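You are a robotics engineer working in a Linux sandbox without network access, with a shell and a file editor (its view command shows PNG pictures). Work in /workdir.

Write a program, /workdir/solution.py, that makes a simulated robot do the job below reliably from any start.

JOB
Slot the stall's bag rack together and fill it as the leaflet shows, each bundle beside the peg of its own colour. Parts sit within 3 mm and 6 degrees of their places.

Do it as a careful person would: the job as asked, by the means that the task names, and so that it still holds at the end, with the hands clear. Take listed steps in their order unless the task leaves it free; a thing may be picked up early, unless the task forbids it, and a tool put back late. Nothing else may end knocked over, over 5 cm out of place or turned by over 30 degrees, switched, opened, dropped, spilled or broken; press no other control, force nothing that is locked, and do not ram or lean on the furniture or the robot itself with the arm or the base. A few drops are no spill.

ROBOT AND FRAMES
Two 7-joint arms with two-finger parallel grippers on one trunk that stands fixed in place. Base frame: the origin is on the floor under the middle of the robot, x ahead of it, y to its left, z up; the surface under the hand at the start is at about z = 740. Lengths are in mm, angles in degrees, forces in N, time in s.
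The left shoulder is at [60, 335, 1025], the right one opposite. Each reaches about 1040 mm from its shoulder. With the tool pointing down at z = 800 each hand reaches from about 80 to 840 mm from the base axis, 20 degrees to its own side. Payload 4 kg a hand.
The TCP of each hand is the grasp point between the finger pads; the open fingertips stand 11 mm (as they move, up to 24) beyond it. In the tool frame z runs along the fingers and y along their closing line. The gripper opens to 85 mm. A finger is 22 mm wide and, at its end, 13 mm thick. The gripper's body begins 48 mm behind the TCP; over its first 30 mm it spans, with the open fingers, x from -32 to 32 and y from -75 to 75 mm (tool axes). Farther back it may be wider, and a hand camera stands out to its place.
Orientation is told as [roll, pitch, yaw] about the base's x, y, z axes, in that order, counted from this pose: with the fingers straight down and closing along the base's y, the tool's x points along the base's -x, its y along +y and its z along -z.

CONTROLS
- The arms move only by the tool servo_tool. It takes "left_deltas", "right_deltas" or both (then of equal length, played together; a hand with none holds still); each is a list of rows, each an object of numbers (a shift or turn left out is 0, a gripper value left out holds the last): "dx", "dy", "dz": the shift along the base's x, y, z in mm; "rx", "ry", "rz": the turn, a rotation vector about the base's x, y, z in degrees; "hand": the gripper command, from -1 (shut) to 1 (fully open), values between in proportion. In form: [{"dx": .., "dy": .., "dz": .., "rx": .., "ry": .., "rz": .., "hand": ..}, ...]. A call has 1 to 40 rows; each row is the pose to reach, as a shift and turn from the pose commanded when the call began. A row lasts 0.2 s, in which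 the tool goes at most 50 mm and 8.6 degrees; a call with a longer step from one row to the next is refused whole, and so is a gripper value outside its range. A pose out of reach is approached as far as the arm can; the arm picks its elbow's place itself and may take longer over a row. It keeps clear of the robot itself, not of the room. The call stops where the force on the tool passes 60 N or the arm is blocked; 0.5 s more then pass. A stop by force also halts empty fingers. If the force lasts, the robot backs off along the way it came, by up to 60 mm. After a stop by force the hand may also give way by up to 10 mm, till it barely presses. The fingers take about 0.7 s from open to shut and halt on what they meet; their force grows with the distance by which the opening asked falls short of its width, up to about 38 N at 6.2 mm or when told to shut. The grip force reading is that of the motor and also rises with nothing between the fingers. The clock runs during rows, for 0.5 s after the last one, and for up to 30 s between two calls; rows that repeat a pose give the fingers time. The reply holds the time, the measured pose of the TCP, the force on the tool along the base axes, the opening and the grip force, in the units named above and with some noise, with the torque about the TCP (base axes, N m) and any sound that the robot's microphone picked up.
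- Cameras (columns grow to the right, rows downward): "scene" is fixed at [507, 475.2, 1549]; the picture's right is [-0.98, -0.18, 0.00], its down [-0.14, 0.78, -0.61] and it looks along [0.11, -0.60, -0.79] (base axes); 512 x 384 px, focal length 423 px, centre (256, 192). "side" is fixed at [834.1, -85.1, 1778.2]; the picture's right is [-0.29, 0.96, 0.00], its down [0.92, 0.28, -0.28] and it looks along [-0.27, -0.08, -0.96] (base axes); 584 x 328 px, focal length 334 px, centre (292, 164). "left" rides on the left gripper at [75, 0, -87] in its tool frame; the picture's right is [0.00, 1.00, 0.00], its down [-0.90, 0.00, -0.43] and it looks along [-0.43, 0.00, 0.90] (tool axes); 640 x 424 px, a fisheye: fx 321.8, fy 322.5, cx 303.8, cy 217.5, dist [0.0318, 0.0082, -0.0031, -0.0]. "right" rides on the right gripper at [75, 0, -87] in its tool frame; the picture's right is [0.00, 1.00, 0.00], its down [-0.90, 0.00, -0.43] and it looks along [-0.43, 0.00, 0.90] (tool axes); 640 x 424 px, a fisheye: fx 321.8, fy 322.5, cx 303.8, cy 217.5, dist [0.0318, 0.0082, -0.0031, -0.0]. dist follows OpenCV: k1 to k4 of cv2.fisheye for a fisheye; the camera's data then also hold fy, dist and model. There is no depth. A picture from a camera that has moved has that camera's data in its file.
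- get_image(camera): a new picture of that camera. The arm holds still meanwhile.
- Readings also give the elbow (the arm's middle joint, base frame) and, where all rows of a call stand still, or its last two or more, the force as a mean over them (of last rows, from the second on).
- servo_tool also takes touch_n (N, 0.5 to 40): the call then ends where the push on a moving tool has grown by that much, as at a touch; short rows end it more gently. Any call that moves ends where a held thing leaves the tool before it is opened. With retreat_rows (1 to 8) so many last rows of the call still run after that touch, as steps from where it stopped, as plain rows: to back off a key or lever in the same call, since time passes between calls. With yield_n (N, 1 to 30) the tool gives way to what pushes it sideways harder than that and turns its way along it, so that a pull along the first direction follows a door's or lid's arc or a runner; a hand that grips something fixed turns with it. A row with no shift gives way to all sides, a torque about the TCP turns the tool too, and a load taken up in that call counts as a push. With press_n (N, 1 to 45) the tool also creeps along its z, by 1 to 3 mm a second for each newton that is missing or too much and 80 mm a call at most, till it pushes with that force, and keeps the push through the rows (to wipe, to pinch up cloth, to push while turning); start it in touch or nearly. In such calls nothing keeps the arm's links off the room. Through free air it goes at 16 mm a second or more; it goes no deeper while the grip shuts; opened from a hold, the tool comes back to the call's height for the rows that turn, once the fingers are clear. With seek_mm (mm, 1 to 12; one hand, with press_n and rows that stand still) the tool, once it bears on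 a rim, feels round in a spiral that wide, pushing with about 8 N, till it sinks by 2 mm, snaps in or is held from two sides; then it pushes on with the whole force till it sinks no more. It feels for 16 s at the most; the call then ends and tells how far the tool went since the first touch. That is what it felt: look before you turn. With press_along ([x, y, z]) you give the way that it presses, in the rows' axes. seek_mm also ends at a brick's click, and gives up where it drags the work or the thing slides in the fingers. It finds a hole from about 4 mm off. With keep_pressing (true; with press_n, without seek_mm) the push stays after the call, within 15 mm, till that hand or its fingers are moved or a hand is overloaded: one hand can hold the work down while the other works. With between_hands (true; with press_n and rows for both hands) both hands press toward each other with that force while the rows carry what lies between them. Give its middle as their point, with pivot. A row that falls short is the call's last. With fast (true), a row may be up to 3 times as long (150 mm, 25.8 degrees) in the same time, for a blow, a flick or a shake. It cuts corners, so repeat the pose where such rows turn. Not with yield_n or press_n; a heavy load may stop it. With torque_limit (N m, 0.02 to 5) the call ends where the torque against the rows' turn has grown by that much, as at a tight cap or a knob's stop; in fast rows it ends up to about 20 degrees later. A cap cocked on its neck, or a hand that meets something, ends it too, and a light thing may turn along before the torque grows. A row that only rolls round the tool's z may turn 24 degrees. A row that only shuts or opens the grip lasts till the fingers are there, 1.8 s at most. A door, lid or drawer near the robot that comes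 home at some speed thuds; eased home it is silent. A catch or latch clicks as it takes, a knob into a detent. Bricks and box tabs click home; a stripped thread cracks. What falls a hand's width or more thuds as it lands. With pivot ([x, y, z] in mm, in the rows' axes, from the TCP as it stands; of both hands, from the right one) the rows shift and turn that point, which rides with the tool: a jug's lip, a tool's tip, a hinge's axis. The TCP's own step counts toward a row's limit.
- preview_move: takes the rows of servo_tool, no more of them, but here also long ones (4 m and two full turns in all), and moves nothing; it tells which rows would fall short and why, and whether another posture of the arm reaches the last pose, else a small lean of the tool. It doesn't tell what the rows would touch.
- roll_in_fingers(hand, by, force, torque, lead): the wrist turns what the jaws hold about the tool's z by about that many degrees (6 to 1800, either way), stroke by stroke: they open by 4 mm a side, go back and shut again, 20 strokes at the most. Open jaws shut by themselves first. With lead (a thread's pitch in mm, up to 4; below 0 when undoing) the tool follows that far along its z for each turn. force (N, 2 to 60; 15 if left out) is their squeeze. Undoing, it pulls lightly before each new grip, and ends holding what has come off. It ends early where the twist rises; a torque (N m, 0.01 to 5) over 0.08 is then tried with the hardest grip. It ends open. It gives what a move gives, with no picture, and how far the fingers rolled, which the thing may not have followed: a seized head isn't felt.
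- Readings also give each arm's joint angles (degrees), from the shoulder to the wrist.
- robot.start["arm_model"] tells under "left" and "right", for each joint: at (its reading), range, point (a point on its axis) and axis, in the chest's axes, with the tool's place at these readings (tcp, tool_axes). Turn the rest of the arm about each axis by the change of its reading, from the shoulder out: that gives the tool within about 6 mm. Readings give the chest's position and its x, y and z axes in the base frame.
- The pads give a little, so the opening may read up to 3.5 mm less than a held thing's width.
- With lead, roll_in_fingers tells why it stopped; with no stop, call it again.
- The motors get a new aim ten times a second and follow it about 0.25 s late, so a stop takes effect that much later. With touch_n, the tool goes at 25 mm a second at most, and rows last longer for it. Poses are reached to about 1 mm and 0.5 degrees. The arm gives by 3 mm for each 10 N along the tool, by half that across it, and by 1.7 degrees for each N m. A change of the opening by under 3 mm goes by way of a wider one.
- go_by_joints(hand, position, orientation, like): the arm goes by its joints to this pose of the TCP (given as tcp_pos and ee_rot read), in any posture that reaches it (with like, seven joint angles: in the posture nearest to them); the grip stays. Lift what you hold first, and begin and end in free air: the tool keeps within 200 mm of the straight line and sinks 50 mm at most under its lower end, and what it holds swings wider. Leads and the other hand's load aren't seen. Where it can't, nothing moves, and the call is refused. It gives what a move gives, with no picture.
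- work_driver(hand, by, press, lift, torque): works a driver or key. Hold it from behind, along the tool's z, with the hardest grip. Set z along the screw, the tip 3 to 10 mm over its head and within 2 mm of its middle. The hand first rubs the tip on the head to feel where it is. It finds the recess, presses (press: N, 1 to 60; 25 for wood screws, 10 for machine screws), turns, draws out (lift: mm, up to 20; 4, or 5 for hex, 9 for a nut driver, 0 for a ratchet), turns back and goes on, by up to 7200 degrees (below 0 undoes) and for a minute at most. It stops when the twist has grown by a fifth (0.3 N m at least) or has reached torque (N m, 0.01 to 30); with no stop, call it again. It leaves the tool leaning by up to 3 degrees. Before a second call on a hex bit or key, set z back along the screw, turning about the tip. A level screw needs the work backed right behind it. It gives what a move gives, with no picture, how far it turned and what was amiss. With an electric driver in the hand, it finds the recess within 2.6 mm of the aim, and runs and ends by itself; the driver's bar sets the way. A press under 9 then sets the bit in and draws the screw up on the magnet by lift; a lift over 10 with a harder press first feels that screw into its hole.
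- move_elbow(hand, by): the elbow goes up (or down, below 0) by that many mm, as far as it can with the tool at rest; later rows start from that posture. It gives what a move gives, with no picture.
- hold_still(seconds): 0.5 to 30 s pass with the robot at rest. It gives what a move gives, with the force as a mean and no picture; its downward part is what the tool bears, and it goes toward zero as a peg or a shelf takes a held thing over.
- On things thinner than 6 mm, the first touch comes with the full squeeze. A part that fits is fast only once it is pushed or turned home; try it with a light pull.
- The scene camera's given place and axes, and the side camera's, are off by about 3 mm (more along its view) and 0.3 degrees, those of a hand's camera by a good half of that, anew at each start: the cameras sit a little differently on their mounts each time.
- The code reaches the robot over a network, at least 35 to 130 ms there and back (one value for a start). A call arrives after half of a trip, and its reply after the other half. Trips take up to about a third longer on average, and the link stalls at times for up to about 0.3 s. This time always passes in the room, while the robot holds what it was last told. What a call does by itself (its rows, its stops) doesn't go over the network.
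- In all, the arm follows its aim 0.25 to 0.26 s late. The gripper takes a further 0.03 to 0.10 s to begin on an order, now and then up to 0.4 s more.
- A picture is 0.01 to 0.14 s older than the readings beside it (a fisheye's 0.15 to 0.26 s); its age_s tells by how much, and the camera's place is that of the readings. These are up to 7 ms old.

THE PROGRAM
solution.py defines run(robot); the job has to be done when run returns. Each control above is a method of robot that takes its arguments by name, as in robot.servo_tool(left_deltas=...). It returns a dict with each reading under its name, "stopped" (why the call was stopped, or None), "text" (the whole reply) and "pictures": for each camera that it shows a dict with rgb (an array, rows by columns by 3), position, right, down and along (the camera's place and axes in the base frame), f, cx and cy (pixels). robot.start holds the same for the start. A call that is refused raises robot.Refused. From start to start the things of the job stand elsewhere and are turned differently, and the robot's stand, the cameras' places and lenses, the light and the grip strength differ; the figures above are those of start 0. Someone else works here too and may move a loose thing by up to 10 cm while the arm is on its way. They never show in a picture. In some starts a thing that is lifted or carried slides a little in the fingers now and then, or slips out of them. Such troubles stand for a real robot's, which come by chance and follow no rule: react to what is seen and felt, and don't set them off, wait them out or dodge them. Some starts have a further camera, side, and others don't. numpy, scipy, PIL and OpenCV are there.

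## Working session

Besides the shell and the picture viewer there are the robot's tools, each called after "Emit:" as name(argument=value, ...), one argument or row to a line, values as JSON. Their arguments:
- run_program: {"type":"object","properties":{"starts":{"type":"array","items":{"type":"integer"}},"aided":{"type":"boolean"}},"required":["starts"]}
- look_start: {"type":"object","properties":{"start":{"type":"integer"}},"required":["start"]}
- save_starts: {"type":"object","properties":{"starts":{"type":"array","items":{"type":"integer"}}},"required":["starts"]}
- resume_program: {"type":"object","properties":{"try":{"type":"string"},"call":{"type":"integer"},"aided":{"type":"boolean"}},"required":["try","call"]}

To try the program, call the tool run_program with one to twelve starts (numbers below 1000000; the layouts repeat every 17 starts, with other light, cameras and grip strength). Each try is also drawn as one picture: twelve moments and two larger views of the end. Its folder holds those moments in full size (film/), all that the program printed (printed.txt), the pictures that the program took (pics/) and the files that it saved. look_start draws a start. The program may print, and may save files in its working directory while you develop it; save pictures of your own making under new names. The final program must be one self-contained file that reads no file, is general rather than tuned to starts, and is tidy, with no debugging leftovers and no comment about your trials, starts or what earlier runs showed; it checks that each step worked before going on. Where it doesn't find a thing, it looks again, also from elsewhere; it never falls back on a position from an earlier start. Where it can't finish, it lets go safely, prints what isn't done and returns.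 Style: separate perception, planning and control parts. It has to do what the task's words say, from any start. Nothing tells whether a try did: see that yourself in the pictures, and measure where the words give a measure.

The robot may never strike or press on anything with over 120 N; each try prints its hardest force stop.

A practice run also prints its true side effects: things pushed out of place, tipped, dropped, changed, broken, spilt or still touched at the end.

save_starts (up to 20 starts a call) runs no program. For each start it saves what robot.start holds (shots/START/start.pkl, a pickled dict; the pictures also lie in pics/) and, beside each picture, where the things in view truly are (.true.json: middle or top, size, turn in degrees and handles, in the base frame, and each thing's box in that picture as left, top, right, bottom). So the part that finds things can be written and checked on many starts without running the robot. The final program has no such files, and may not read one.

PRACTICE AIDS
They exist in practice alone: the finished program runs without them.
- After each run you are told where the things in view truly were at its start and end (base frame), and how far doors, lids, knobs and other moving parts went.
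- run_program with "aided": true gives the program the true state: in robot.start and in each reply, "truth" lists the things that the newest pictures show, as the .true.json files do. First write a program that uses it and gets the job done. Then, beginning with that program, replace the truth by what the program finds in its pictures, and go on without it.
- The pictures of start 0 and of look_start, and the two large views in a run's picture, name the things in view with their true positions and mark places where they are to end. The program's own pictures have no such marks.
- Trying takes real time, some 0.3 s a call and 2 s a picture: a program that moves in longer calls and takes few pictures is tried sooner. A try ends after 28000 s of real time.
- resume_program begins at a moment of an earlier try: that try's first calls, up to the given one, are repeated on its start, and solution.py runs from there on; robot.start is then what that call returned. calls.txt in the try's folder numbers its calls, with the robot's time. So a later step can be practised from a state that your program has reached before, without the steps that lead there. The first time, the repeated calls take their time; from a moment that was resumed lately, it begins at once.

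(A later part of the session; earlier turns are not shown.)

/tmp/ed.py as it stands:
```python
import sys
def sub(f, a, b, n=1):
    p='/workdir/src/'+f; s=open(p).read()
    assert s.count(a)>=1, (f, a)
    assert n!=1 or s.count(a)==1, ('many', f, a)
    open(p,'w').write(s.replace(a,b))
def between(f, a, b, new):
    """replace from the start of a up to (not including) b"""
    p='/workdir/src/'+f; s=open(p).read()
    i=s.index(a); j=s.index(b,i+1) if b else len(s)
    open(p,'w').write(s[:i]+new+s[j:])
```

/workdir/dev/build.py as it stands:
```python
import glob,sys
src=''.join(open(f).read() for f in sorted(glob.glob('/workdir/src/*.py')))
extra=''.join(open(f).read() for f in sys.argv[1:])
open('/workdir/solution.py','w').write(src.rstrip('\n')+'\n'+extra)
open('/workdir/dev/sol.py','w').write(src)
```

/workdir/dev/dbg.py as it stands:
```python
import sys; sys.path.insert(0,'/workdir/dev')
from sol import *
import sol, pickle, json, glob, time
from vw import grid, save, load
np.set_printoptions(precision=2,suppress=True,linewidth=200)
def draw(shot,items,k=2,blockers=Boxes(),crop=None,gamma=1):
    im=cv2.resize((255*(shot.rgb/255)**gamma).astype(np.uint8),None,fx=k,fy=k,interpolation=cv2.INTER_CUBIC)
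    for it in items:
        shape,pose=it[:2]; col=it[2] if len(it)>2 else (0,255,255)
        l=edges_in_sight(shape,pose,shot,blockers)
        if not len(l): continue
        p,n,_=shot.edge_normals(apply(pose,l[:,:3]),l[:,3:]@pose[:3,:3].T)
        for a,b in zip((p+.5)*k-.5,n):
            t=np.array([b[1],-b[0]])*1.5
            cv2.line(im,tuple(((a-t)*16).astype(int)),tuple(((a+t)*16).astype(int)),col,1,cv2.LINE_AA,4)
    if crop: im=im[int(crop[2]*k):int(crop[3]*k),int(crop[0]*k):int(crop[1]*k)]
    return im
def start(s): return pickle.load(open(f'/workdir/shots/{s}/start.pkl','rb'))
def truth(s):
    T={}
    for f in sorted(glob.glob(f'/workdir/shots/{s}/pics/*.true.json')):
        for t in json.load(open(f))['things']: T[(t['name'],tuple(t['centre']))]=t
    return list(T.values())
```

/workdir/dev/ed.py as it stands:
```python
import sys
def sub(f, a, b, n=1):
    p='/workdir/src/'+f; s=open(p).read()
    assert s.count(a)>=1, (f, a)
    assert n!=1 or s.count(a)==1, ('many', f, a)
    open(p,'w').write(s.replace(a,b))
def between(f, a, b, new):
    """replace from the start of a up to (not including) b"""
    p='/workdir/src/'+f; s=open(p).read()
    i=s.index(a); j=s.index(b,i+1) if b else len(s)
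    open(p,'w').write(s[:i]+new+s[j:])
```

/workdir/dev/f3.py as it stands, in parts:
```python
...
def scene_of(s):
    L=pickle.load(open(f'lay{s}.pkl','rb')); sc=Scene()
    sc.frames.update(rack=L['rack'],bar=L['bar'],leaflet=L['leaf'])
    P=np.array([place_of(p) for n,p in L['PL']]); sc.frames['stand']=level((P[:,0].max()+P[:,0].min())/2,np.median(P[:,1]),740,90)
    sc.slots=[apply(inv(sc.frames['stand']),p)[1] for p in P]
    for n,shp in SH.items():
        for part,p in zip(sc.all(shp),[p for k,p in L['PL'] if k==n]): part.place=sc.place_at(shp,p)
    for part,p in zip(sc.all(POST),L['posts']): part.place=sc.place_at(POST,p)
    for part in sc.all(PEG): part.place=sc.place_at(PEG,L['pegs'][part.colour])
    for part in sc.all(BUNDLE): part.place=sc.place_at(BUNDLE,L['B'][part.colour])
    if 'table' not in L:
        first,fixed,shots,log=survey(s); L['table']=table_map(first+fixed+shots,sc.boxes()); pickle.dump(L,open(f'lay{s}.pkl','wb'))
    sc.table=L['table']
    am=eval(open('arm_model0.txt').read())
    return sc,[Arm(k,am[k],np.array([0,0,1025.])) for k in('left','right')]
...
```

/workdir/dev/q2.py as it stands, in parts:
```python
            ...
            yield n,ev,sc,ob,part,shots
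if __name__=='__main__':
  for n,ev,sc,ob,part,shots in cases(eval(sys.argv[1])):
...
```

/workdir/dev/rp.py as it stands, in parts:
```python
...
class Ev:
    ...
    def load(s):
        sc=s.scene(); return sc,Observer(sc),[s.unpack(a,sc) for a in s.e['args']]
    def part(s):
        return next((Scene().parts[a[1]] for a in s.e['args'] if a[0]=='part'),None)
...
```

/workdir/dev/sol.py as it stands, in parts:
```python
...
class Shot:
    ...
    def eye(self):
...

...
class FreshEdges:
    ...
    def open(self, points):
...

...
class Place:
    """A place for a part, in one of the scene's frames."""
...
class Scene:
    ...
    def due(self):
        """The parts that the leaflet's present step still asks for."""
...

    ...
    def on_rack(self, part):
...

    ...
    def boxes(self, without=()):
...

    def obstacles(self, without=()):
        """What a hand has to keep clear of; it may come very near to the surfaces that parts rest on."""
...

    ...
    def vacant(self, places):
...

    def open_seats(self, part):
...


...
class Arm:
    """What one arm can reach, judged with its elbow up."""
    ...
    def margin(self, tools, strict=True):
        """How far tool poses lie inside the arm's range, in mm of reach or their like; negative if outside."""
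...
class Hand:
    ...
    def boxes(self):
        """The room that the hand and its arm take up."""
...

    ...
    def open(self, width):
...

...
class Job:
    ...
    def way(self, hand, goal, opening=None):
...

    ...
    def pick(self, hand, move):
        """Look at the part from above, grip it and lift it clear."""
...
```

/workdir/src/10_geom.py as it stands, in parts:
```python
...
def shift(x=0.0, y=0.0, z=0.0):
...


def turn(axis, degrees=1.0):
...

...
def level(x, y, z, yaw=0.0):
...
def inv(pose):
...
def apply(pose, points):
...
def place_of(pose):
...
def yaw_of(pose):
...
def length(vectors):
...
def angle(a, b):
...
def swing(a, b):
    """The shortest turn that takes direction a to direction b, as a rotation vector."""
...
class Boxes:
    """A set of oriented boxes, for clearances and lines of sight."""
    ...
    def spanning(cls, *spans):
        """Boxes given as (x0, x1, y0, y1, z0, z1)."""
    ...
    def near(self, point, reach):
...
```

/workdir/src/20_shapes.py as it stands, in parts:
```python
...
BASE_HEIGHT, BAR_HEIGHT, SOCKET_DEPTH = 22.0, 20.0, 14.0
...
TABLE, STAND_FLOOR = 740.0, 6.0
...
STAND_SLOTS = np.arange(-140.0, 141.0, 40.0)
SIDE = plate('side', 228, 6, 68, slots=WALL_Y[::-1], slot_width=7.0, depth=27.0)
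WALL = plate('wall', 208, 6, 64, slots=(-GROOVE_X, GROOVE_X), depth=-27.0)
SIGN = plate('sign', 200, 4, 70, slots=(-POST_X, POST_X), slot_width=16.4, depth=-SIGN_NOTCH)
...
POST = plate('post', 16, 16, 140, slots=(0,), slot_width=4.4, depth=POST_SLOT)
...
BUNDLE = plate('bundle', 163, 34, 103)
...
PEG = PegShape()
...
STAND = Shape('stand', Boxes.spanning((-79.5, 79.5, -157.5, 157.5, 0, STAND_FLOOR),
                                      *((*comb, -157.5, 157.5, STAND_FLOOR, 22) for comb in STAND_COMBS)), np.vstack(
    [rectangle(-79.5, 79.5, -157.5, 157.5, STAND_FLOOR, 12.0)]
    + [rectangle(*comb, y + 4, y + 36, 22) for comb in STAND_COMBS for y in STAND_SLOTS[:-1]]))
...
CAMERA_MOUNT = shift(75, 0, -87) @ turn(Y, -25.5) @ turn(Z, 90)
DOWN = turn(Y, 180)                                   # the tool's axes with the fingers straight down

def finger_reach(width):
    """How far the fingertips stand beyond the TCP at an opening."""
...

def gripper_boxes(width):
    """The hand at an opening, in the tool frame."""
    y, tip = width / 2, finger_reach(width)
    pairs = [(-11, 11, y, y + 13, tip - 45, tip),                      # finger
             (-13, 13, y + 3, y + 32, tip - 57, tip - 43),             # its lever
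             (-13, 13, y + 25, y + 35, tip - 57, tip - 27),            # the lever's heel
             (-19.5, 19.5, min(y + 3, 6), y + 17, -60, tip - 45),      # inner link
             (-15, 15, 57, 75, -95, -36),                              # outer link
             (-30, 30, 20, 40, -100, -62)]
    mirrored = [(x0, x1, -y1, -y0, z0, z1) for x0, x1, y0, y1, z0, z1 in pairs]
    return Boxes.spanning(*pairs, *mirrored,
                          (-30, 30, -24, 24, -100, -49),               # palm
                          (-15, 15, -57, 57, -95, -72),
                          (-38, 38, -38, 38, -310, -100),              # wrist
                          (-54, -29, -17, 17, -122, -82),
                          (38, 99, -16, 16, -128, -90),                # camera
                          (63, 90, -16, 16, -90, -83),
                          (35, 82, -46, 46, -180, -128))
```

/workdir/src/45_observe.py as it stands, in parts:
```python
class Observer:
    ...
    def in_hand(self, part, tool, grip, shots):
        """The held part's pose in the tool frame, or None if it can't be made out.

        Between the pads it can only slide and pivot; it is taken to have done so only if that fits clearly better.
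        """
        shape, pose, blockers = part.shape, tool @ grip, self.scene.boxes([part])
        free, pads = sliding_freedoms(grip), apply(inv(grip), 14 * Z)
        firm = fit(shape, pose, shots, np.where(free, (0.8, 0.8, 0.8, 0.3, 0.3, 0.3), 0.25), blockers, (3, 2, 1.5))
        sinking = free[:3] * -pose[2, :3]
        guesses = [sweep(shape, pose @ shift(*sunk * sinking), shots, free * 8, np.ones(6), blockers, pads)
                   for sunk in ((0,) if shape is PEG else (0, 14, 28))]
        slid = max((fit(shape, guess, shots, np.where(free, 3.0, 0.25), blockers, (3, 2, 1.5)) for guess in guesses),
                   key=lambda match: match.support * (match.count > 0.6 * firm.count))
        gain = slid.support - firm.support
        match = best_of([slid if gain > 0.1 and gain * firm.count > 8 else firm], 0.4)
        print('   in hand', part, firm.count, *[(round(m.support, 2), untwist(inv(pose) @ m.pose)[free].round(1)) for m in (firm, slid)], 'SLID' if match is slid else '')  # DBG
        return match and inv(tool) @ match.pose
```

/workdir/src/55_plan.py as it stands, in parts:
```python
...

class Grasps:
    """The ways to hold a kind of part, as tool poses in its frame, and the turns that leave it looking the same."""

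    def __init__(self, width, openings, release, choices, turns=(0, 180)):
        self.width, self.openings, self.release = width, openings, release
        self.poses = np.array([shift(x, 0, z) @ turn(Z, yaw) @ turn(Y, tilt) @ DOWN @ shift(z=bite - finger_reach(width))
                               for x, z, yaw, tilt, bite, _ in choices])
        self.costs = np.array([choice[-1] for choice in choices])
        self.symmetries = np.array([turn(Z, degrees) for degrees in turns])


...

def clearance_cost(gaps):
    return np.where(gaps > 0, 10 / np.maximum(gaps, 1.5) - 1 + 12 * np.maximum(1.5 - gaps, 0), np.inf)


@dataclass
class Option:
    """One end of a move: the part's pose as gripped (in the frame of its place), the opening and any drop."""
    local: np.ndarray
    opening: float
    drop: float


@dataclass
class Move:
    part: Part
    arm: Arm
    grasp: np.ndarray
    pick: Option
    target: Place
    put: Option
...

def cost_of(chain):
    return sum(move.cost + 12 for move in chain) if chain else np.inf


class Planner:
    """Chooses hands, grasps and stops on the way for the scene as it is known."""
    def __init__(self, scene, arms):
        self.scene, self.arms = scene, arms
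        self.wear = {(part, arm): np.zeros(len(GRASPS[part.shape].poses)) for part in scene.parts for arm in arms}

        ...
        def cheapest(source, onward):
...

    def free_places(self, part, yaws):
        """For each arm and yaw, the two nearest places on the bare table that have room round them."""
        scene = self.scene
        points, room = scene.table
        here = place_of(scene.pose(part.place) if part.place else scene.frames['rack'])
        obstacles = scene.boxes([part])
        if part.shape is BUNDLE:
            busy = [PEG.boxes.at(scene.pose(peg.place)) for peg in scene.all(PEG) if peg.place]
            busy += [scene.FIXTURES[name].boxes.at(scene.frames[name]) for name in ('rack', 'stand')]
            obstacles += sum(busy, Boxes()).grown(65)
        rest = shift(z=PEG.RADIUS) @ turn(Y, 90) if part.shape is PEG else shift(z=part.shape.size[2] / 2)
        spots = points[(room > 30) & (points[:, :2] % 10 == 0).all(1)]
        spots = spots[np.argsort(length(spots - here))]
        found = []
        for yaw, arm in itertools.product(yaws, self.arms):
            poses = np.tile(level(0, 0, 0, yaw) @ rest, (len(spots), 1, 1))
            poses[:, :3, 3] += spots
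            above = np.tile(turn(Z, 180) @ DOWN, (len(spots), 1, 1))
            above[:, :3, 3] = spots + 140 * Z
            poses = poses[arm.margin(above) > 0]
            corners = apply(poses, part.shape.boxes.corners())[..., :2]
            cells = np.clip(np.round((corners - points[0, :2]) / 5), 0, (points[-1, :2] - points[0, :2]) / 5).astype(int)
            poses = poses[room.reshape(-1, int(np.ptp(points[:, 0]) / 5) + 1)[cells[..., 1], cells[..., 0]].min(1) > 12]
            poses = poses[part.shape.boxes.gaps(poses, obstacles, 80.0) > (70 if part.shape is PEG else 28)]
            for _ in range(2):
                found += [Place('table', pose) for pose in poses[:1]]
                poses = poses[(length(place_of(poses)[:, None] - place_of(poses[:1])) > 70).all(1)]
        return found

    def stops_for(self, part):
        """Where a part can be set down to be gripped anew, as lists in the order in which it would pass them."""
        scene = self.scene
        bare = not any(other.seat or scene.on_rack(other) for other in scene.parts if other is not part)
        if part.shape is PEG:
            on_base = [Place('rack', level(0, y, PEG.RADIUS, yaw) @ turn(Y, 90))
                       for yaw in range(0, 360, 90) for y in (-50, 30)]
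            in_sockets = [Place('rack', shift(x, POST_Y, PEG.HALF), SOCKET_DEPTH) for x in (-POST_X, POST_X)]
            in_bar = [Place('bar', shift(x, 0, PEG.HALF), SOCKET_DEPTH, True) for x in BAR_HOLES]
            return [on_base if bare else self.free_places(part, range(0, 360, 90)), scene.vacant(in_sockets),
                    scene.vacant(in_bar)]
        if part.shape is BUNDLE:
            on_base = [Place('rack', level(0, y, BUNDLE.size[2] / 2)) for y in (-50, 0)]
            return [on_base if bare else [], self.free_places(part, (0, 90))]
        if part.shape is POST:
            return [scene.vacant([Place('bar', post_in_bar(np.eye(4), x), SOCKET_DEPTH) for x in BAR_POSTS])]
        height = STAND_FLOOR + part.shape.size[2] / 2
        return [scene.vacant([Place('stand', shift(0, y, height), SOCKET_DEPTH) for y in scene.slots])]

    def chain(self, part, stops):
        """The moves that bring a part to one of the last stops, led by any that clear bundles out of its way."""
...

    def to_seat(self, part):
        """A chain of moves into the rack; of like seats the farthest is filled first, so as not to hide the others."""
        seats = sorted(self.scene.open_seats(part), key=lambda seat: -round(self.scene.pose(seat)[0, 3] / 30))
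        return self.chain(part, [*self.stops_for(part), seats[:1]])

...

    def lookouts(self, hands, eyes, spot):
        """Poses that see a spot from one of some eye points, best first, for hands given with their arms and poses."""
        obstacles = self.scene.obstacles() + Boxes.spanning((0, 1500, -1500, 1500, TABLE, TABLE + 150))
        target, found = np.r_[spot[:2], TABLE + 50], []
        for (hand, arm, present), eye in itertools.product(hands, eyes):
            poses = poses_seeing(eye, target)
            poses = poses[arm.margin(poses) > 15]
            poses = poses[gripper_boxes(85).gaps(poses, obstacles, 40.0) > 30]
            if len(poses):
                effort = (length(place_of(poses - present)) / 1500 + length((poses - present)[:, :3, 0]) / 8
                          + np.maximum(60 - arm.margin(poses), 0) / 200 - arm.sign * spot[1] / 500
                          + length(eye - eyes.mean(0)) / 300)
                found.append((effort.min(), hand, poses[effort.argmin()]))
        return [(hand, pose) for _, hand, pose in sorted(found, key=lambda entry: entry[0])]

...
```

```bash
cd /workdir/dev; cp -r ../src /workdir/dev/src_bak1; cat > e1.py <<'E'
from ed import *
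F='55_plan.py'
between(F,'class Grasps:','def clearance_cost','''def pinch(x, z, tilt=0.0, yaw=0.0, skew=0.0):
    """The tool's axes at a point of a part; with no turns it comes from above and closes along the part's y."""
    return shift(x, 0, z) @ turn(Z, yaw) @ turn(X, skew) @ turn(Y, tilt) @ DOWN


def usual(grasp):
    """Whether a grasp is from above, square and near the middle, as it takes to press a part home."""
    x, _, z = apply(grasp, PAD_DEPTH * Z)
    return grasp[2, 2] < -0.55 and abs(grasp[2, 1]) < 0.07 and abs(x) < 50 and z > 0


class Grasps:
    """Ways to hold a kind of part at one width, as tool poses in its frame, and the turns that leave it the same.

    Each choice is a pinch, how far the fingertips go beyond it, and a cost.
    """

    def __init__(self, width, openings, play, choices, turns=(0, 180)):
        self.width, self.openings, self.play = width, openings, play
        self.poses = np.array([pose @ shift(z=bite - finger_reach(width)) for pose, bite, _ in choices])
        self.costs = np.array([cost for _, _, cost in choices], float)
        self.symmetries = np.array([turn(Z, degrees) for degrees in turns])

    def only(self, pose, width):
        """The one grasp by which a part is held."""
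        held = copy.copy(self)
        held.poses, held.costs, held.width = pose[None], np.zeros(1), width
        return held


def plate_grasps(shape, offsets):
    """Grasps on the top edge, best near the first offset, where the camera also sees the plate's end."""
    thickness, top = shape.size[1], shape.size[2] / 2
    return Grasps(thickness, (22.0, 30.0), 10.0,
                  [(pinch(x, top - depth, tilt), 12, 0.04 * abs(x - offsets[0]) + abs(tilt - 2) / 12 + (24 - depth) / 3)
                   for x in offsets for depth in (24, 14, 12, 9, 6) for tilt in (0, -10, 10, -20, 20, -30, 30, -40, 40, 50)])


GRASPS = {
    SIDE: plate_grasps(SIDE, (-24, 0, 24)),
    WALL: plate_grasps(WALL, (-22, 0, 22)),
    SIGN: plate_grasps(SIGN, (-20, 0, 20, 40)),
    POST: Grasps(16.0, (28.0, 36.0), 10.0,
                 [(pinch(0, z, tilt, yaw), 12, 0.07 * abs(tilt) + (z - 44) / 3)
                  for z in (44, 54) for yaw in (0, 90) for tilt in range(-40, 51, 10)]),
    BUNDLE: Grasps(34.0, (41.0, 46.0, 54.0, 68.0), 6.0,
                   [(pinch(x, 57.5 - depth, tilt), 6, 0.06 * abs(x) + 0.08 * abs(tilt) + 0.75 * (28 - depth))
                    for x in (0, -20, 20, -40, 40) for tilt in (0, -12, 12, -24, 24, 36) for depth in (16, 22, 28)]),
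    PEG: Grasps(19.0, (26.0, 32.0), 7.0,
                [(pinch(side * x, z, side * tilt), bite, cost) for side in (1, -1) for x, z, tilt, bite, cost in (
                    (0, 4, 0, 10, 0), (0, 4, 6, 10, 0), (0, 4, 10, 9, 0.2), (0, 3, 15, 8, 0.5), (4.5, 4, 0, 10, 0.7),
                    (4.5, 4, 5, 10, 0.7), (5.5, 5, -2.5, 9, 1.5), (0, 1, 30, 4, 2), (0, -0.4, 45, 1, 3),
                    (0, 2.4, 60, 3.5, 3), (0, 3, 75, 5.5, 2), (0, 0, 90, 8, 1), (0, 5, 90, 8, 2), (0, -5, 90, 8, 2),
                    (0, -3, 105, 5.5, 2), (0, -2.4, 120, 3.5, 3), (0, 0.4, 135, 1, 3))], range(0, 360, 15))}


def all_round(width, openings, choices):
    """Grasps on a box, repeated on its opposite sides."""
    flips = [np.eye(4), *(turn(axis, 180) for axis in (X, Y, Z))]
    return Grasps(width, openings, 10.0, [(flip @ pose, bite, cost) for flip in flips for pose, bite, cost in choices], (0,))


def edge_grasps(shape, openings, depths, skews=(0,)):
    """Grasps across a flat thing's thickness, anywhere round its edge."""
    end, _, top = shape.size / 2
    spots = [(x, top, 0) for x in np.linspace(14 - end, end - 14, 9)] + [(end, z, 90) for z in (14 - top, 0, top - 14)]
    return all_round(shape.size[1], openings, [
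        (pinch(x, z, 0) @ DOWN @ turn(Y, side) @ pinch(0, 10 - depth, tilt, skew=skew), 10,
         0.03 * abs(x) + 0.05 * abs(tilt) + 0.3 * abs(skew) + 0.4 * (depths[0] - depth))
        for x, z, side in spots for depth in depths for tilt in (0, -25, 25, -50, 50) for skew in skews
        if not skew or (abs(x) < 40 and abs(tilt) < 30)])


def face_grasps(shape):
    """Grasps across a plate's height, for one that lies on its face; the shallow ones keep the fingers off the table."""
    _, thickness, height = shape.size
    return all_round(height, (height + 9, 84.0), [
        (turn(X, 90) @ pinch(x, thickness / 2, tilt), thickness + beyond - 11 * np.sin(np.radians(abs(tilt))),
         4 + 0.03 * abs(x) + 0.25 * abs(tilt) - 0.5 * beyond)
        for x in (-76, -38, -20, 20, 38, 76) for tilt in (0, -12, 12, -24, 24) for beyond in (-1, 7)])


def post_grasps():
    """Grasps anywhere along a post; the shallow ones keep the fingers off the table that it lies on."""
    sines = {tilt: np.sin(np.radians(abs(tilt))) for tilt in (0, -25, 25, -45, 45, -68, 68, -90, 90)}
    return all_round(16.0, (26.0, 36.0), [
        (pinch(0, z, tilt, yaw), bite, 0.02 * z + 0.3 * (12 - bite))
        for tilt, sine in sines.items() for z in (58, 44, 30, 10) for yaw in (0, 90)
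        for bite in [12] + [(7 - 11 * np.sqrt(1 - sine ** 2)) / max(sine, 0.5)] * (sine > 0.5)])


# Grasps for parts that have fallen, or that the usual ones do not reach.
RESCUES = {shape: [edge_grasps(shape, (16.0, 24.0), (22, 13)), face_grasps(shape)] for shape in (SIDE, WALL, SIGN)}
RESCUES |= {BUNDLE: [edge_grasps(BUNDLE, (41.0, 46.0, 54.0, 68.0), (28, 18), (0, -12, 12, -21, 21))],
            POST: [post_grasps()], PEG: []}

# Poses in mid-air, above the rack, among which one is sought where both hands can hold a part.
MEETINGS = (np.array([level(x, 0, TABLE + z, yaw) @ turn(X, lean) for x in (440, 520, 600) for z in (260, 320)
                      for yaw in (0, -25, 25, -50, 50) for lean in (0, -25, 25)])[:, None]
            @ np.array([turn(Y, roll) for roll in range(0, 360, 15)])).reshape(-1, 4, 4)
APPROACH, MEETING_APPROACH = 70.0, 130.0


''')
between(F,'@dataclass\nclass Move:','def cost_of','''@dataclass
class Move:
    """A part's way to its next place; with no pick it is held already, with no target it is only taken up."""
    part: Part
    arm: Arm
    grasp: np.ndarray
    width: float
    cost: float
    pick: Option = None
    target: Place = None
    put: Option = None
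    offer: np.ndarray = None          # the other hand's pose, if the part is taken from it


''')
between(F,'        self.wear = {','    def free_places','''        self.failures = {(part, arm): [] for part in scene.parts for arm in arms}

    def failed(self, move):
        self.failures[move.part, move.arm].append(move.grasp)

    def wear(self, part, arm, grasps):
        """The grasps' costs, raised near those that have failed, so that the next try is made another way."""
        changes = [grasps.poses - grasp for grasp in self.failures[part, arm]]
        return grasps.costs + sum(4 * np.exp(-(length(place_of(change)) / 25) ** 2 - (length(change[:, :3, 2]) / 0.4) ** 2)
                                  for change in changes)

    def variants(self, part, place, picking):
        """The part's poses in the grip at a place, with their costs and drops.

        The closing fingers can tip a plate within its slot, and a bundle can be let go a little above its seat, where
        the fingers have no room to go down with it.
        """
        shape, local = part.shape, place.local
        if picking and place.frame == 'stand':
            pivot = shift(z=7 - shape.size[2] / 2)
            foot = level(*place_of(local @ pivot), yaw_of(local))
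            return [(foot @ turn(X, lean) @ inv(pivot), abs(lean), 0.0) for lean in (0, -2.5, 2.5, -4.5, 4.5)]
        drops = np.arange(9.0, 40.0, 3.0) if shape is BUNDLE and place.depth and not picking else []
        return [(local, 0.0, 0.0)] + [(local, 1 + 0.5 * drop, drop) for drop in drops]

    def options(self, part, place, arm, picking, ignored=(), grasps=None):
        """For each of some grasps, the cost of its best use at a place (or infinity), and that use."""
        grasps, frame = grasps or GRASPS[part.shape], self.scene.frames[place.frame]
        rescue = grasps in RESCUES[part.shape]
        variants = [(pose @ turned, cost, drop) for turned in grasps.symmetries
                    for pose, cost, drop in ([(place.local, 0.0, 0.0)] if rescue else self.variants(part, place, picking))]
        tools = np.array([shift(z=drop) @ frame @ local for local, _, drop in variants])[:, None] @ grasps.poses
        margins = np.minimum(arm.margin(tools), arm.margin(shift(z=place.depth + 12) @ tools))
        if rescue:
            margins = np.minimum(margins, arm.margin(tools @ shift(z=-APPROACH)))
        costs = (np.array([cost for _, cost, _ in variants])[:, None] + 0.08 * np.maximum(45 - margins, 0)
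                 + 0.03 * np.maximum(angle(tools[..., :3, 2], -Z) - 45, 0) + 0.01 * np.maximum(-arm.sign * tools[..., 1, 3], 0))
        flattest = 0.1 if rescue else -0.94 if place.snug and not picking else -0.3
        costs[(margins < 1) | (tools[..., 2, 2] > flattest)] = np.inf
        others = self.scene.obstacles([part, *ignored]).near(place_of(self.scene.pose(place)), 420)
        live = np.isfinite(costs)
        costs[live] += clearance_cost(gripper_boxes(grasps.width).gaps(tools[live], others, 10.0))
        live = np.isfinite(costs)
        itself = part.shape.boxes.at(self.scene.pose(place)) if picking and part.shape is not PEG else Boxes()
        widths = np.array(grasps.openings if picking else [grasps.width + grasps.play])
        gaps = np.array([np.minimum(gripper_boxes(width, APPROACH * rescue).gaps(tools[live], others + itself, 10.0),
                                    (width - grasps.width) / 2 if picking else 10.0) for width in widths])
        openings = np.zeros(costs.shape)
        openings[live] = widths[gaps.argmax(0)]
        costs[live] += clearance_cost(gaps.max(0))
        best = costs.argmin(0)
        return costs.min(0), [Option(variants[v][0], openings[v, g], variants[v][2]) for g, v in enumerate(best)]

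    def moves(self, part, stops, ignored=()):
        """The cheapest chain of moves that takes a part to one of the last stops, by way of the earlier ones.

        The stops are given as lists of places; the search takes in one more list at a time, from the last.
        """
        grasps, known = GRASPS[part.shape], {}

        def at(place, arm, picking):
            if (place, arm, picking) not in known:
                known[place, arm, picking] = self.options(part, place, arm, picking, ignored)
            return known[place, arm, picking]

        def hop(source, target):
            found = []
            for arm in self.arms:
                pick_costs, picks = at(source, arm, True)
                if np.isfinite(pick_costs).any():
                    put_costs, puts = at(target, arm, False)
                    costs = pick_costs + put_costs + self.wear(part, arm, grasps)
                    g = costs.argmin()
                    found.append(Move(part, arm, grasps.poses[g], grasps.width, costs[g], picks[g], target, puts[g]))
            return cheapest(found)

        def best_chain(source, onward):
            return min(([move, *rest] for target, rest in onward if (move := hop(source, target))),
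                       key=cost_of, default=None)

        if part.place.awry or not any(np.isfinite(at(part.place, arm, True)[0]).any() for arm in self.arms):
            return self.rescue(part, ignored)
        onward = [(place, []) for place in stops[-1]]
        for places in stops[-2::-1]:
            if (chain := best_chain(part.place, onward)) and cost_of(chain) < 45:
                return chain
            onward += [(place, chain) for place in places if (chain := best_chain(place, onward))]
        return best_chain(part.place, onward) or self.rescue(part, ignored)

    def rescue(self, part, ignored):
        """A chain of one move, which takes a part up by any grasp from which there is a way on."""
        found = []
        for grasps, arm in itertools.product(RESCUES[part.shape], self.arms):
            costs, picks = self.options(part, part.place, arm, True, ignored, grasps)
            costs += self.wear(part, arm, grasps) + [12 if usual(pose) else 18 for pose in grasps.poses]
            found += [Move(part, arm, grasps.poses[g], grasps.width, costs[g], picks[g])
                      for g in np.flatnonzero(np.isfinite(costs))]
        stops = self.stops_for(part) if found else []
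        for move in sorted(found, key=lambda move: move.cost)[:20]:
            if self.onward(part, move.arm, move.grasp, move.width, stops=stops):
                return [move]
        return None

    def onward(self, part, arm, grasp, width, regrip=False, stops=None):
        """Where a held part can go: to its seat, to a stop, or to either of them by way of the other hand."""
        held = GRASPS[part.shape].only(grasp, width)
        seats = [[seat] for seat in self.seats(part)] if part in self.scene.due() else []
        stops = (stops or self.stops_for(part))[::-1]
        fit_to_press = part.shape is PEG or usual(grasp)
        ways = [(self.set_down, stops), (self.hand_over, seats[:1] + stops)]
        ways = ways if fit_to_press or part.shape is BUNDLE else ways[::-1]
        ways.insert(0 if fit_to_press and not regrip else 2, (self.set_down, seats))
        return next((move for way, choices in ways for places in choices if (move := way(part, arm, held, places))), None)

    def set_down(self, part, arm, held, places):
        found = [(*self.options(part, place, arm, False, grasps=held), place) for place in places]
        return cheapest(Move(part, arm, held.poses[0], held.width, costs[0], None, place, puts[0])
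                        for costs, puts, place in found)

    def hand_over(self, part, giver, held, places):
        """The other arm's move that takes a held part over in mid-air and brings it to one of some places."""
        taker, grasps = self.arms[giver is self.arms[0]], GRASPS[part.shape]
        if part.shape is PEG or not places:
            return None
        opening = grasps.openings[-1]
        giving = (gripper_boxes(held.width) + gripper_boxes(held.width + held.play, APPROACH)).at(held.poses[0])
        tools = (grasps.symmetries[:, None] @ grasps.poses).reshape(-1, 4, 4)
        gaps = np.minimum(gripper_boxes(opening, MEETING_APPROACH).gaps(tools, giving, 30.0),
                          gripper_boxes(opening).gaps(tools @ shift(z=-MEETING_APPROACH), giving, 80.0) - 40)
        found = [self.options(part, place, taker, False) for place in places]
        put_costs = np.array([costs for costs, _ in found])
        costs = clearance_cost((gaps - 5) / 2.5) + np.tile(put_costs.min(0) + self.wear(part, taker, grasps), 2)
        for index in np.argsort(costs)[:8]:
            if np.isfinite(costs[index]) and (pose := self.meeting(giver, held.poses[0], taker, tools[index])) is not None:
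                turned, g = divmod(index, len(grasps.poses))
                best = put_costs[:, g].argmin()
                return Move(part, taker, grasps.poses[g], grasps.width, costs[index],
                            Option(pose @ grasps.symmetries[turned], opening, 0.0), places[best], found[best][1][g],
                            pose @ held.poses[0])
        return None

    def meeting(self, giver, giving, taker, taking):
        """A pose for a part in mid-air at which both arms reach their grasps on it; None if there is none."""
        across = apply(giving, -giver.hand * Z) - apply(taking, -taker.hand * Z)
        poses = MEETINGS @ turn(swing(giver.sign * across, Y)) @ shift(*-place_of(giving + taking) / 2)
        merits = np.min([arm.margin(poses @ grasp @ shift(z=-back)) for arm, grasp in ((giver, giving), (taker, taking))
                         for back in (0, MEETING_APPROACH)], 0)
        merits = np.where(merits > 12, np.minimum(merits, 70), -np.inf)
        merits -= 40 * np.maximum((poses @ giving)[:, 2, 2], (poses @ taking)[:, 2, 2])
        body = gripper_boxes(85, APPROACH).at(giving) + gripper_boxes(85, MEETING_APPROACH).at(taking)
        best = np.argsort(-merits)[:200]
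        best = best[np.isfinite(merits[best]) & (body.gaps(poses[best], self.scene.obstacles(), 60.0) > 45)]
        return poses[best[0]] if len(best) and length(across) > 230 else None

''')
sub(F,'''def cost_of(chain):''','''def cheapest(moves):
    return min((move for move in moves if np.isfinite(move.cost)), key=lambda move: move.cost, default=None)


def cost_of(chain):''')
sub(F,"""        height = STAND_FLOOR + part.shape.size[2] / 2
        return [scene.vacant([Place('stand', shift(0, y, height), SOCKET_DEPTH) for y in scene.slots])]""",
"""        height = STAND_FLOOR + part.shape.size[2] / 2
        slots = STAND_SLOTS if part.shape is SIGN else STAND_SLOTS[1:-1]      # one of the end slots is narrower
        return [scene.vacant([Place('stand', shift(0, y, height), STAND.size[2] - STAND_FLOOR) for y in slots])]""")
between(F,'    def to_seat(','    def lookouts','''    def seats(self, part):
        """A part's open seats; the farthest is to be filled first, so as not to hide the others."""
        return sorted(self.scene.open_seats(part), key=lambda seat: -round(self.scene.pose(seat)[0, 3] / 30))

    def to_seat(self, part):
        return self.chain(part, [*self.stops_for(part), self.seats(part)[:1]])

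    def next_move(self):
        """What to do next, by the leaflet's order; None if there is no way on.

        Fallen things are first taken up and stray ones taken off the rack, and lying pegs are stood in the bar while
        the bare base still leaves room to turn them.
        """
        scene = self.scene
        loose = [part for part in scene.parts if part.place and not part.seat]
        todo = [part for part in loose if part in scene.due()]
        strays = [part for part in loose if part.place.awry or (part not in todo and scene.on_rack(part))]
        lying = [part for part in loose if part.shape is PEG and scene.pose(part.place)[2, 2] < 0.9
                 and not any(other.seat for other in scene.parts)]
        for parts in (strays, lying):
            if chain := min((self.chain(part, self.stops_for(part)) for part in parts), key=cost_of, default=None):
                return chain[0]
        todo = [part for part in todo if not part.place.awry]
        for parts in [[part for part in todo if scene.on_rack(part)], *([part] for part in todo if part.shape is BUNDLE), todo]:
            if chain := min(map(self.to_seat, parts), key=cost_of, default=None):
                return chain[0]
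        return None

''')
S='20_shapes.py'
sub(S,'''def gripper_boxes(width):
    """The hand at an opening, in the tool frame."""''','''def gripper_boxes(width, back=0.0):
    """The hand at an opening, in the tool frame, with the room that it takes to draw back along its fingers."""''')
between(S,"    return Boxes.spanning(*pairs, *mirrored,",None,'''    spans = [*pairs, *mirrored,
             (-30, 30, -24, 24, -100, -49),                            # palm
             (-15, 15, -57, 57, -95, -72),
             (-38, 38, -38, 38, -310, -100),                           # wrist
             (-54, -29, -17, 17, -122, -82),
             (38, 99, -16, 16, -128, -90),                             # camera
             (63, 90, -16, 16, -90, -83),
             (35, 82, -46, 46, -180, -128)]
    return Boxes.spanning(*(np.array(spans) - (0, 0, 0, 0, back, 0)))
''')
sub(S,"DOWN = turn(Y, 180) ","PAD_DEPTH = 14.0                                      # how far beyond the TCP the pads bear on a held part\nDOWN = turn(Y, 180) ")
sub('45_observe.py',"apply(inv(grip), 14 * Z)","apply(inv(grip), PAD_DEPTH * Z)")
E
PYTHONPATH=. python3 e1.py; cat /tmp/q2x.txt | tail -14
```

```text
7 post ('[-0.3 0.9 0.3]', 10, 0.81, 316) t 6 6
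8 missing ['wall', 'post', 'post']
8 post ('[0.5 0.0 0.5]', 112, 0.82, 529) t 5 6
8 post ('[-0.3 0.0 -0.0]', 10, 0.8, 328) t 5 13
9 missing ['wall', 'post', 'post', 'sign']
9 sign ('[-0.2 -0.4 1.1]', 91, 0.91, 552) t 4 7
10 missing ['sign']
10 sign ('[-4.8 1.8 6.2]', 38, 0.5, 272) t 4 7
11 missing ['sign', 'green bundle']
11 green bundle ('[-0.7 0.3 -0.2]', 42, 0.84, 661) t 3 8
12 missing ['sign', 'green bundle', 'purple bundle']
12 purple bundle ('[-0.9 0.9 -0.2]', 90, 0.68, 319) t 3 6
13 missing ['sign', 'green bundle', 'purple bundle', 'orange bundle']
13 orange bundle ('[-0.2 0.6 -1.5]', 89, 0.85, 810) t 2 8
```

```bash
cd /workdir/dev; cat > e2.py <<'E'
from ed import *
sub('55_plan.py',"(pinch(x, z, 0) @ DOWN @ turn(Y, side) @","(shift(x, 0, z) @ turn(Y, side) @")
E
PYTHONPATH=. python3 e2.py; cd ..; python3 dev/build.py; cd dev; cat > r1.py <<'E'
from dbg import *
def fallscene(n):
    d=pickle.load(open(f'keep/fall{n}.pkl','rb')); sc=Scene(); sc.frames=d['frames']; sc.table=d['table']
    for p,(pl,seat) in zip(sc.parts,d['parts']):
        p.place=pl and Place(**pl); p.seat=p.place if seat else None
    am=eval(open('arm_model0.txt').read())
    return sc,[Arm(k,am[k],np.array([0,0,1025.])) for k in('left','right')]
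def gd(g): return 'pad%s z%s y%s'%(apply(g,14*Z).round().astype(int),g[:3,2].round(1),g[:3,1].round(1))
def md(sc,m):
    if m is None: return 'None'
    s='%s %s w%.0f c%.0f %s'%(m.part,m.arm.side,m.width,m.cost,gd(m.grasp))
    if m.pick and m.offer is None: s+=' lean %.0f o%.0f'%(angle((sc.frames[m.part.place.frame]@m.pick.local@m.grasp)[:3,2],-Z),m.pick.opening)
    if m.offer is not None: t=m.pick.local@m.grasp; s+=' OFFER %s z%s take z%s'%(place_of(m.offer).round(),m.offer[:3,2].round(1),t[:3,2].round(1))
    if m.target: s+=' -> '+m.target.frame+str(place_of(m.target.local).round())
    return s
if __name__=='__main__':
  for n in eval(sys.argv[1]):
    try: sc,arms=fallscene(n)
    except FileNotFoundError: continue
    pl=Planner(sc,arms)
    for p in sc.parts:
        if not p.place: p.place=p.seat=Place('table',shift(2000,2000+200*sc.parts.index(p),800))
    for p in sc.parts:
        if p.place.awry:
            t0=time.time(); ch=pl.chain(p,pl.stops_for(p)); t1=time.time()
            print(n,p,[md(sc,m) for m in ch or []],'t %.1f'%(t1-t0))
            if ch and ch[-1].part is p:
                m=ch[-1]; keep=p.place; p.place=None
                print('      ',md(sc,pl.onward(p,m.arm,m.grasp,m.width)),'t %.1f'%(time.time()-t1)); p.place=keep
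E
OMP_NUM_THREADS=1 python3 r1.py "range(17)"
```

```text
Traceback (most recent call last):
  File "/workdir/dev/r1.py", line 1, in <module>
    from dbg import *
  File "/workdir/dev/dbg.py", line 2, in <module>
    from sol import *
  File "/workdir/dev/sol.py", line 1617, in <module>
    POST: [post_grasps()], PEG: []}
           ~~~~~~~~~~~^^
  File "/workdir/dev/sol.py", line 1611, in post_grasps
    for bite in [12] + [(7 - 11 * np.sqrt(1 - sine ** 2)) / max(sine, 0.5)] * (sine > 0.5)])
                       ~~~~~~~~~~~~~~~~~~~~~~~~~~~~~~~~~~~~~~~~~~~~~~~~~~~~~^~~~~~~~~~~~~~
TypeError: can't multiply sequence by non-int of type 'numpy.bool'
```

```bash
cd /workdir/dev; cat > e2.py <<'E'
from ed import *
between('55_plan.py','''    sines = {tilt''','# Grasps for parts that have','''    tilts = (0, 25, 45, 68, 90)
    bites = [(tilt, 12) for tilt in tilts]
    bites += [(tilt, (7 - 11 * np.cos(np.radians(tilt))) / np.sin(np.radians(tilt))) for tilt in tilts[2:]]
    return all_round(16.0, (26.0, 36.0), [(pinch(0, z, side * tilt, yaw), bite, 0.02 * z + 0.3 * (12 - bite))
                                          for tilt, bite in bites for side in (1, -1) for z in (58, 44, 30, 10)
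                                          for yaw in (0, 90)])


''')
E
PYTHONPATH=. python3 e2.py; cd ..; python3 dev/build.py; cd dev; OMP_NUM_THREADS=1 python3 r1.py "range(17)"
```

```text
1 side ['side right w68 c27 pad[-20   0   0] z[ 0. -1.  0.] y[ 0. -0. -1.] lean 0 o84'] t 0.4
       side left w6 c11 pad[-24   0  26] z[ 0.  0. -1.] y[0. 1. 0.] OFFER [ 620.  -21. 1009.] z[ 0.6  0.7 -0.4] take z[ 0.5 -0.7 -0.5] -> stand[   0. -100.   40.] t 0.2
2 wall ['wall left w6 c12 pad[ 0  0 20] z[ 0.  0. -1.] y[0. 1. 0.] lean 0 o24'] t 0.0
       wall left w6 c4 pad[ 0  0 20] z[ 0.  0. -1.] y[0. 1. 0.] -> rack[ 0. 96. 32.] t 0.0
3 wall [] t 0.0
4 wall ['wall left w6 c22 pad[92  0  0] z[-1.  0. -0.] y[0. 1. 0.] lean 69 o24'] t 0.1
       wall right w6 c5 pad[-22   0   6] z[ 0.  0. -1.] y[0. 1. 0.] OFFER [ 524.   57. 1030.] z[-0.1 -0.8 -0.6] take z[-0.1  0.6 -0.8] -> rack[ 0.  0. 32.] t 0.1
5 wall ['wall left w6 c33 pad[101   0   0] z[-0.6 -0.  -0.8] y[ 0. -1.  0.] lean 56 o16'] t 0.4
       wall right w6 c5 pad[-22   0   6] z[ 0.  0. -1.] y[0. 1. 0.] OFFER [ 520.   65. 1011.] z[ 0.  -0.4 -0.9] take z[ 0.   0.2 -1. ] -> rack[ 0.  0. 32.] t 0.3
5 wall ['wall left w6 c22 pad[-92   0  18] z[ 1. -0. -0.] y[-0. -1.  0.] lean 69 o24'] t 0.2
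       wall right w6 c5 pad[-22   0   6] z[ 0.  0. -1.] y[0. 1. 0.] OFFER [ 523.   33. 1025.] z[-0.1 -0.8 -0.6] take z[-0.1  0.6 -0.8] -> rack[ 0.  0. 32.] t 0.1
6 wall ['wall left w6 c12 pad[ 0  0 20] z[-0.  0. -1.] y[-0. -1.  0.] lean 0 o24'] t 0.0
       wall left w6 c1 pad[ 0  0 20] z[-0.  0. -1.] y[-0. -1.  0.] -> rack[  0. -96.  32.] t 0.0
7 post ['post right w16 c13 pad[ 0  0 56] z[-0. -0. -1.] y[ 1. -0.  0.] lean 10 o36'] t 0.0
       post right w16 c0 pad[ 0  0 56] z[-0. -0. -1.] y[ 1. -0.  0.] -> rack[ 60. 132.  56.] t 0.0
8 post ['post right w16 c18 pad[-2  0  8] z[-0.7  0.  -0.7] y[0. 1. 0.] lean 31 o36'] t 0.0
       post right w16 c4 pad[-2  0  8] z[-0.7  0.  -0.7] y[0. 1. 0.] -> rack[-60. 132.  56.] t 0.0
8 post ['post right w16 c13 pad[ 2  0 42] z[ 0.7  0.  -0.7] y[0. 1. 0.] lean 46 o36'] t 0.0
       post right w16 c1 pad[ 2  0 42] z[ 0.7  0.  -0.7] y[0. 1. 0.] -> rack[-60. 132.  56.] t 0.0
9 sign ['sign left w70 c20 pad[-20  -7   0] z[-0. -1. -0.] y[-0. -0.  1.] lean 1 o84'] t 0.2
       sign right w4 c4 pad[40  0  9] z[-0.2  0.  -1. ] y[0. 1. 0.] OFFER [497.  23. 993.] z[ 0.1 -0.3 -0.9] take z[ 0.3  0.9 -0.3] -> rack[  0. 132. 123.] t 0.2
11 green bundle ['green bundle left w34 c18 pad[16  0 32] z[-0.4  0.  -0.9] y[-0. -1.  0.] lean 51 o68'] t 0.4
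       green bundle left w34 c21 pad[16  0 32] z[-0.4  0.  -0.9] y[-0. -1.  0.] -> rack[ 0. 24. 52.] t 0.2
12 purple bundle ['purple bundle right w34 c22 pad[-62   0 -38] z[1. 0. 0.] y[0. 1. 0.] lean 90 o68'] t 0.6
       purple bundle left w34 c0 pad[ 0  0 32] z[ 0.  0. -1.] y[0. 1. 0.] OFFER [600. -56. 998.] z[ 0.   0.7 -0.7] take z[ 0.  -0.7 -0.7] -> rack[  0. -24.  52.] t 0.5
13 orange bundle [] t 0.2
15 orange bundle [] t 0.2
16 red bundle ['red bundle left w34 c25 pad[17  0 32] z[ 0.   0.2 -1. ] y[0.  1.  0.2] lean 23 o46'] t 0.3
       red bundle left w34 c0 pad[17  0 32] z[ 0.   0.2 -1. ] y[0.  1.  0.2] -> table[570. 470. 792.] t 0.2
```

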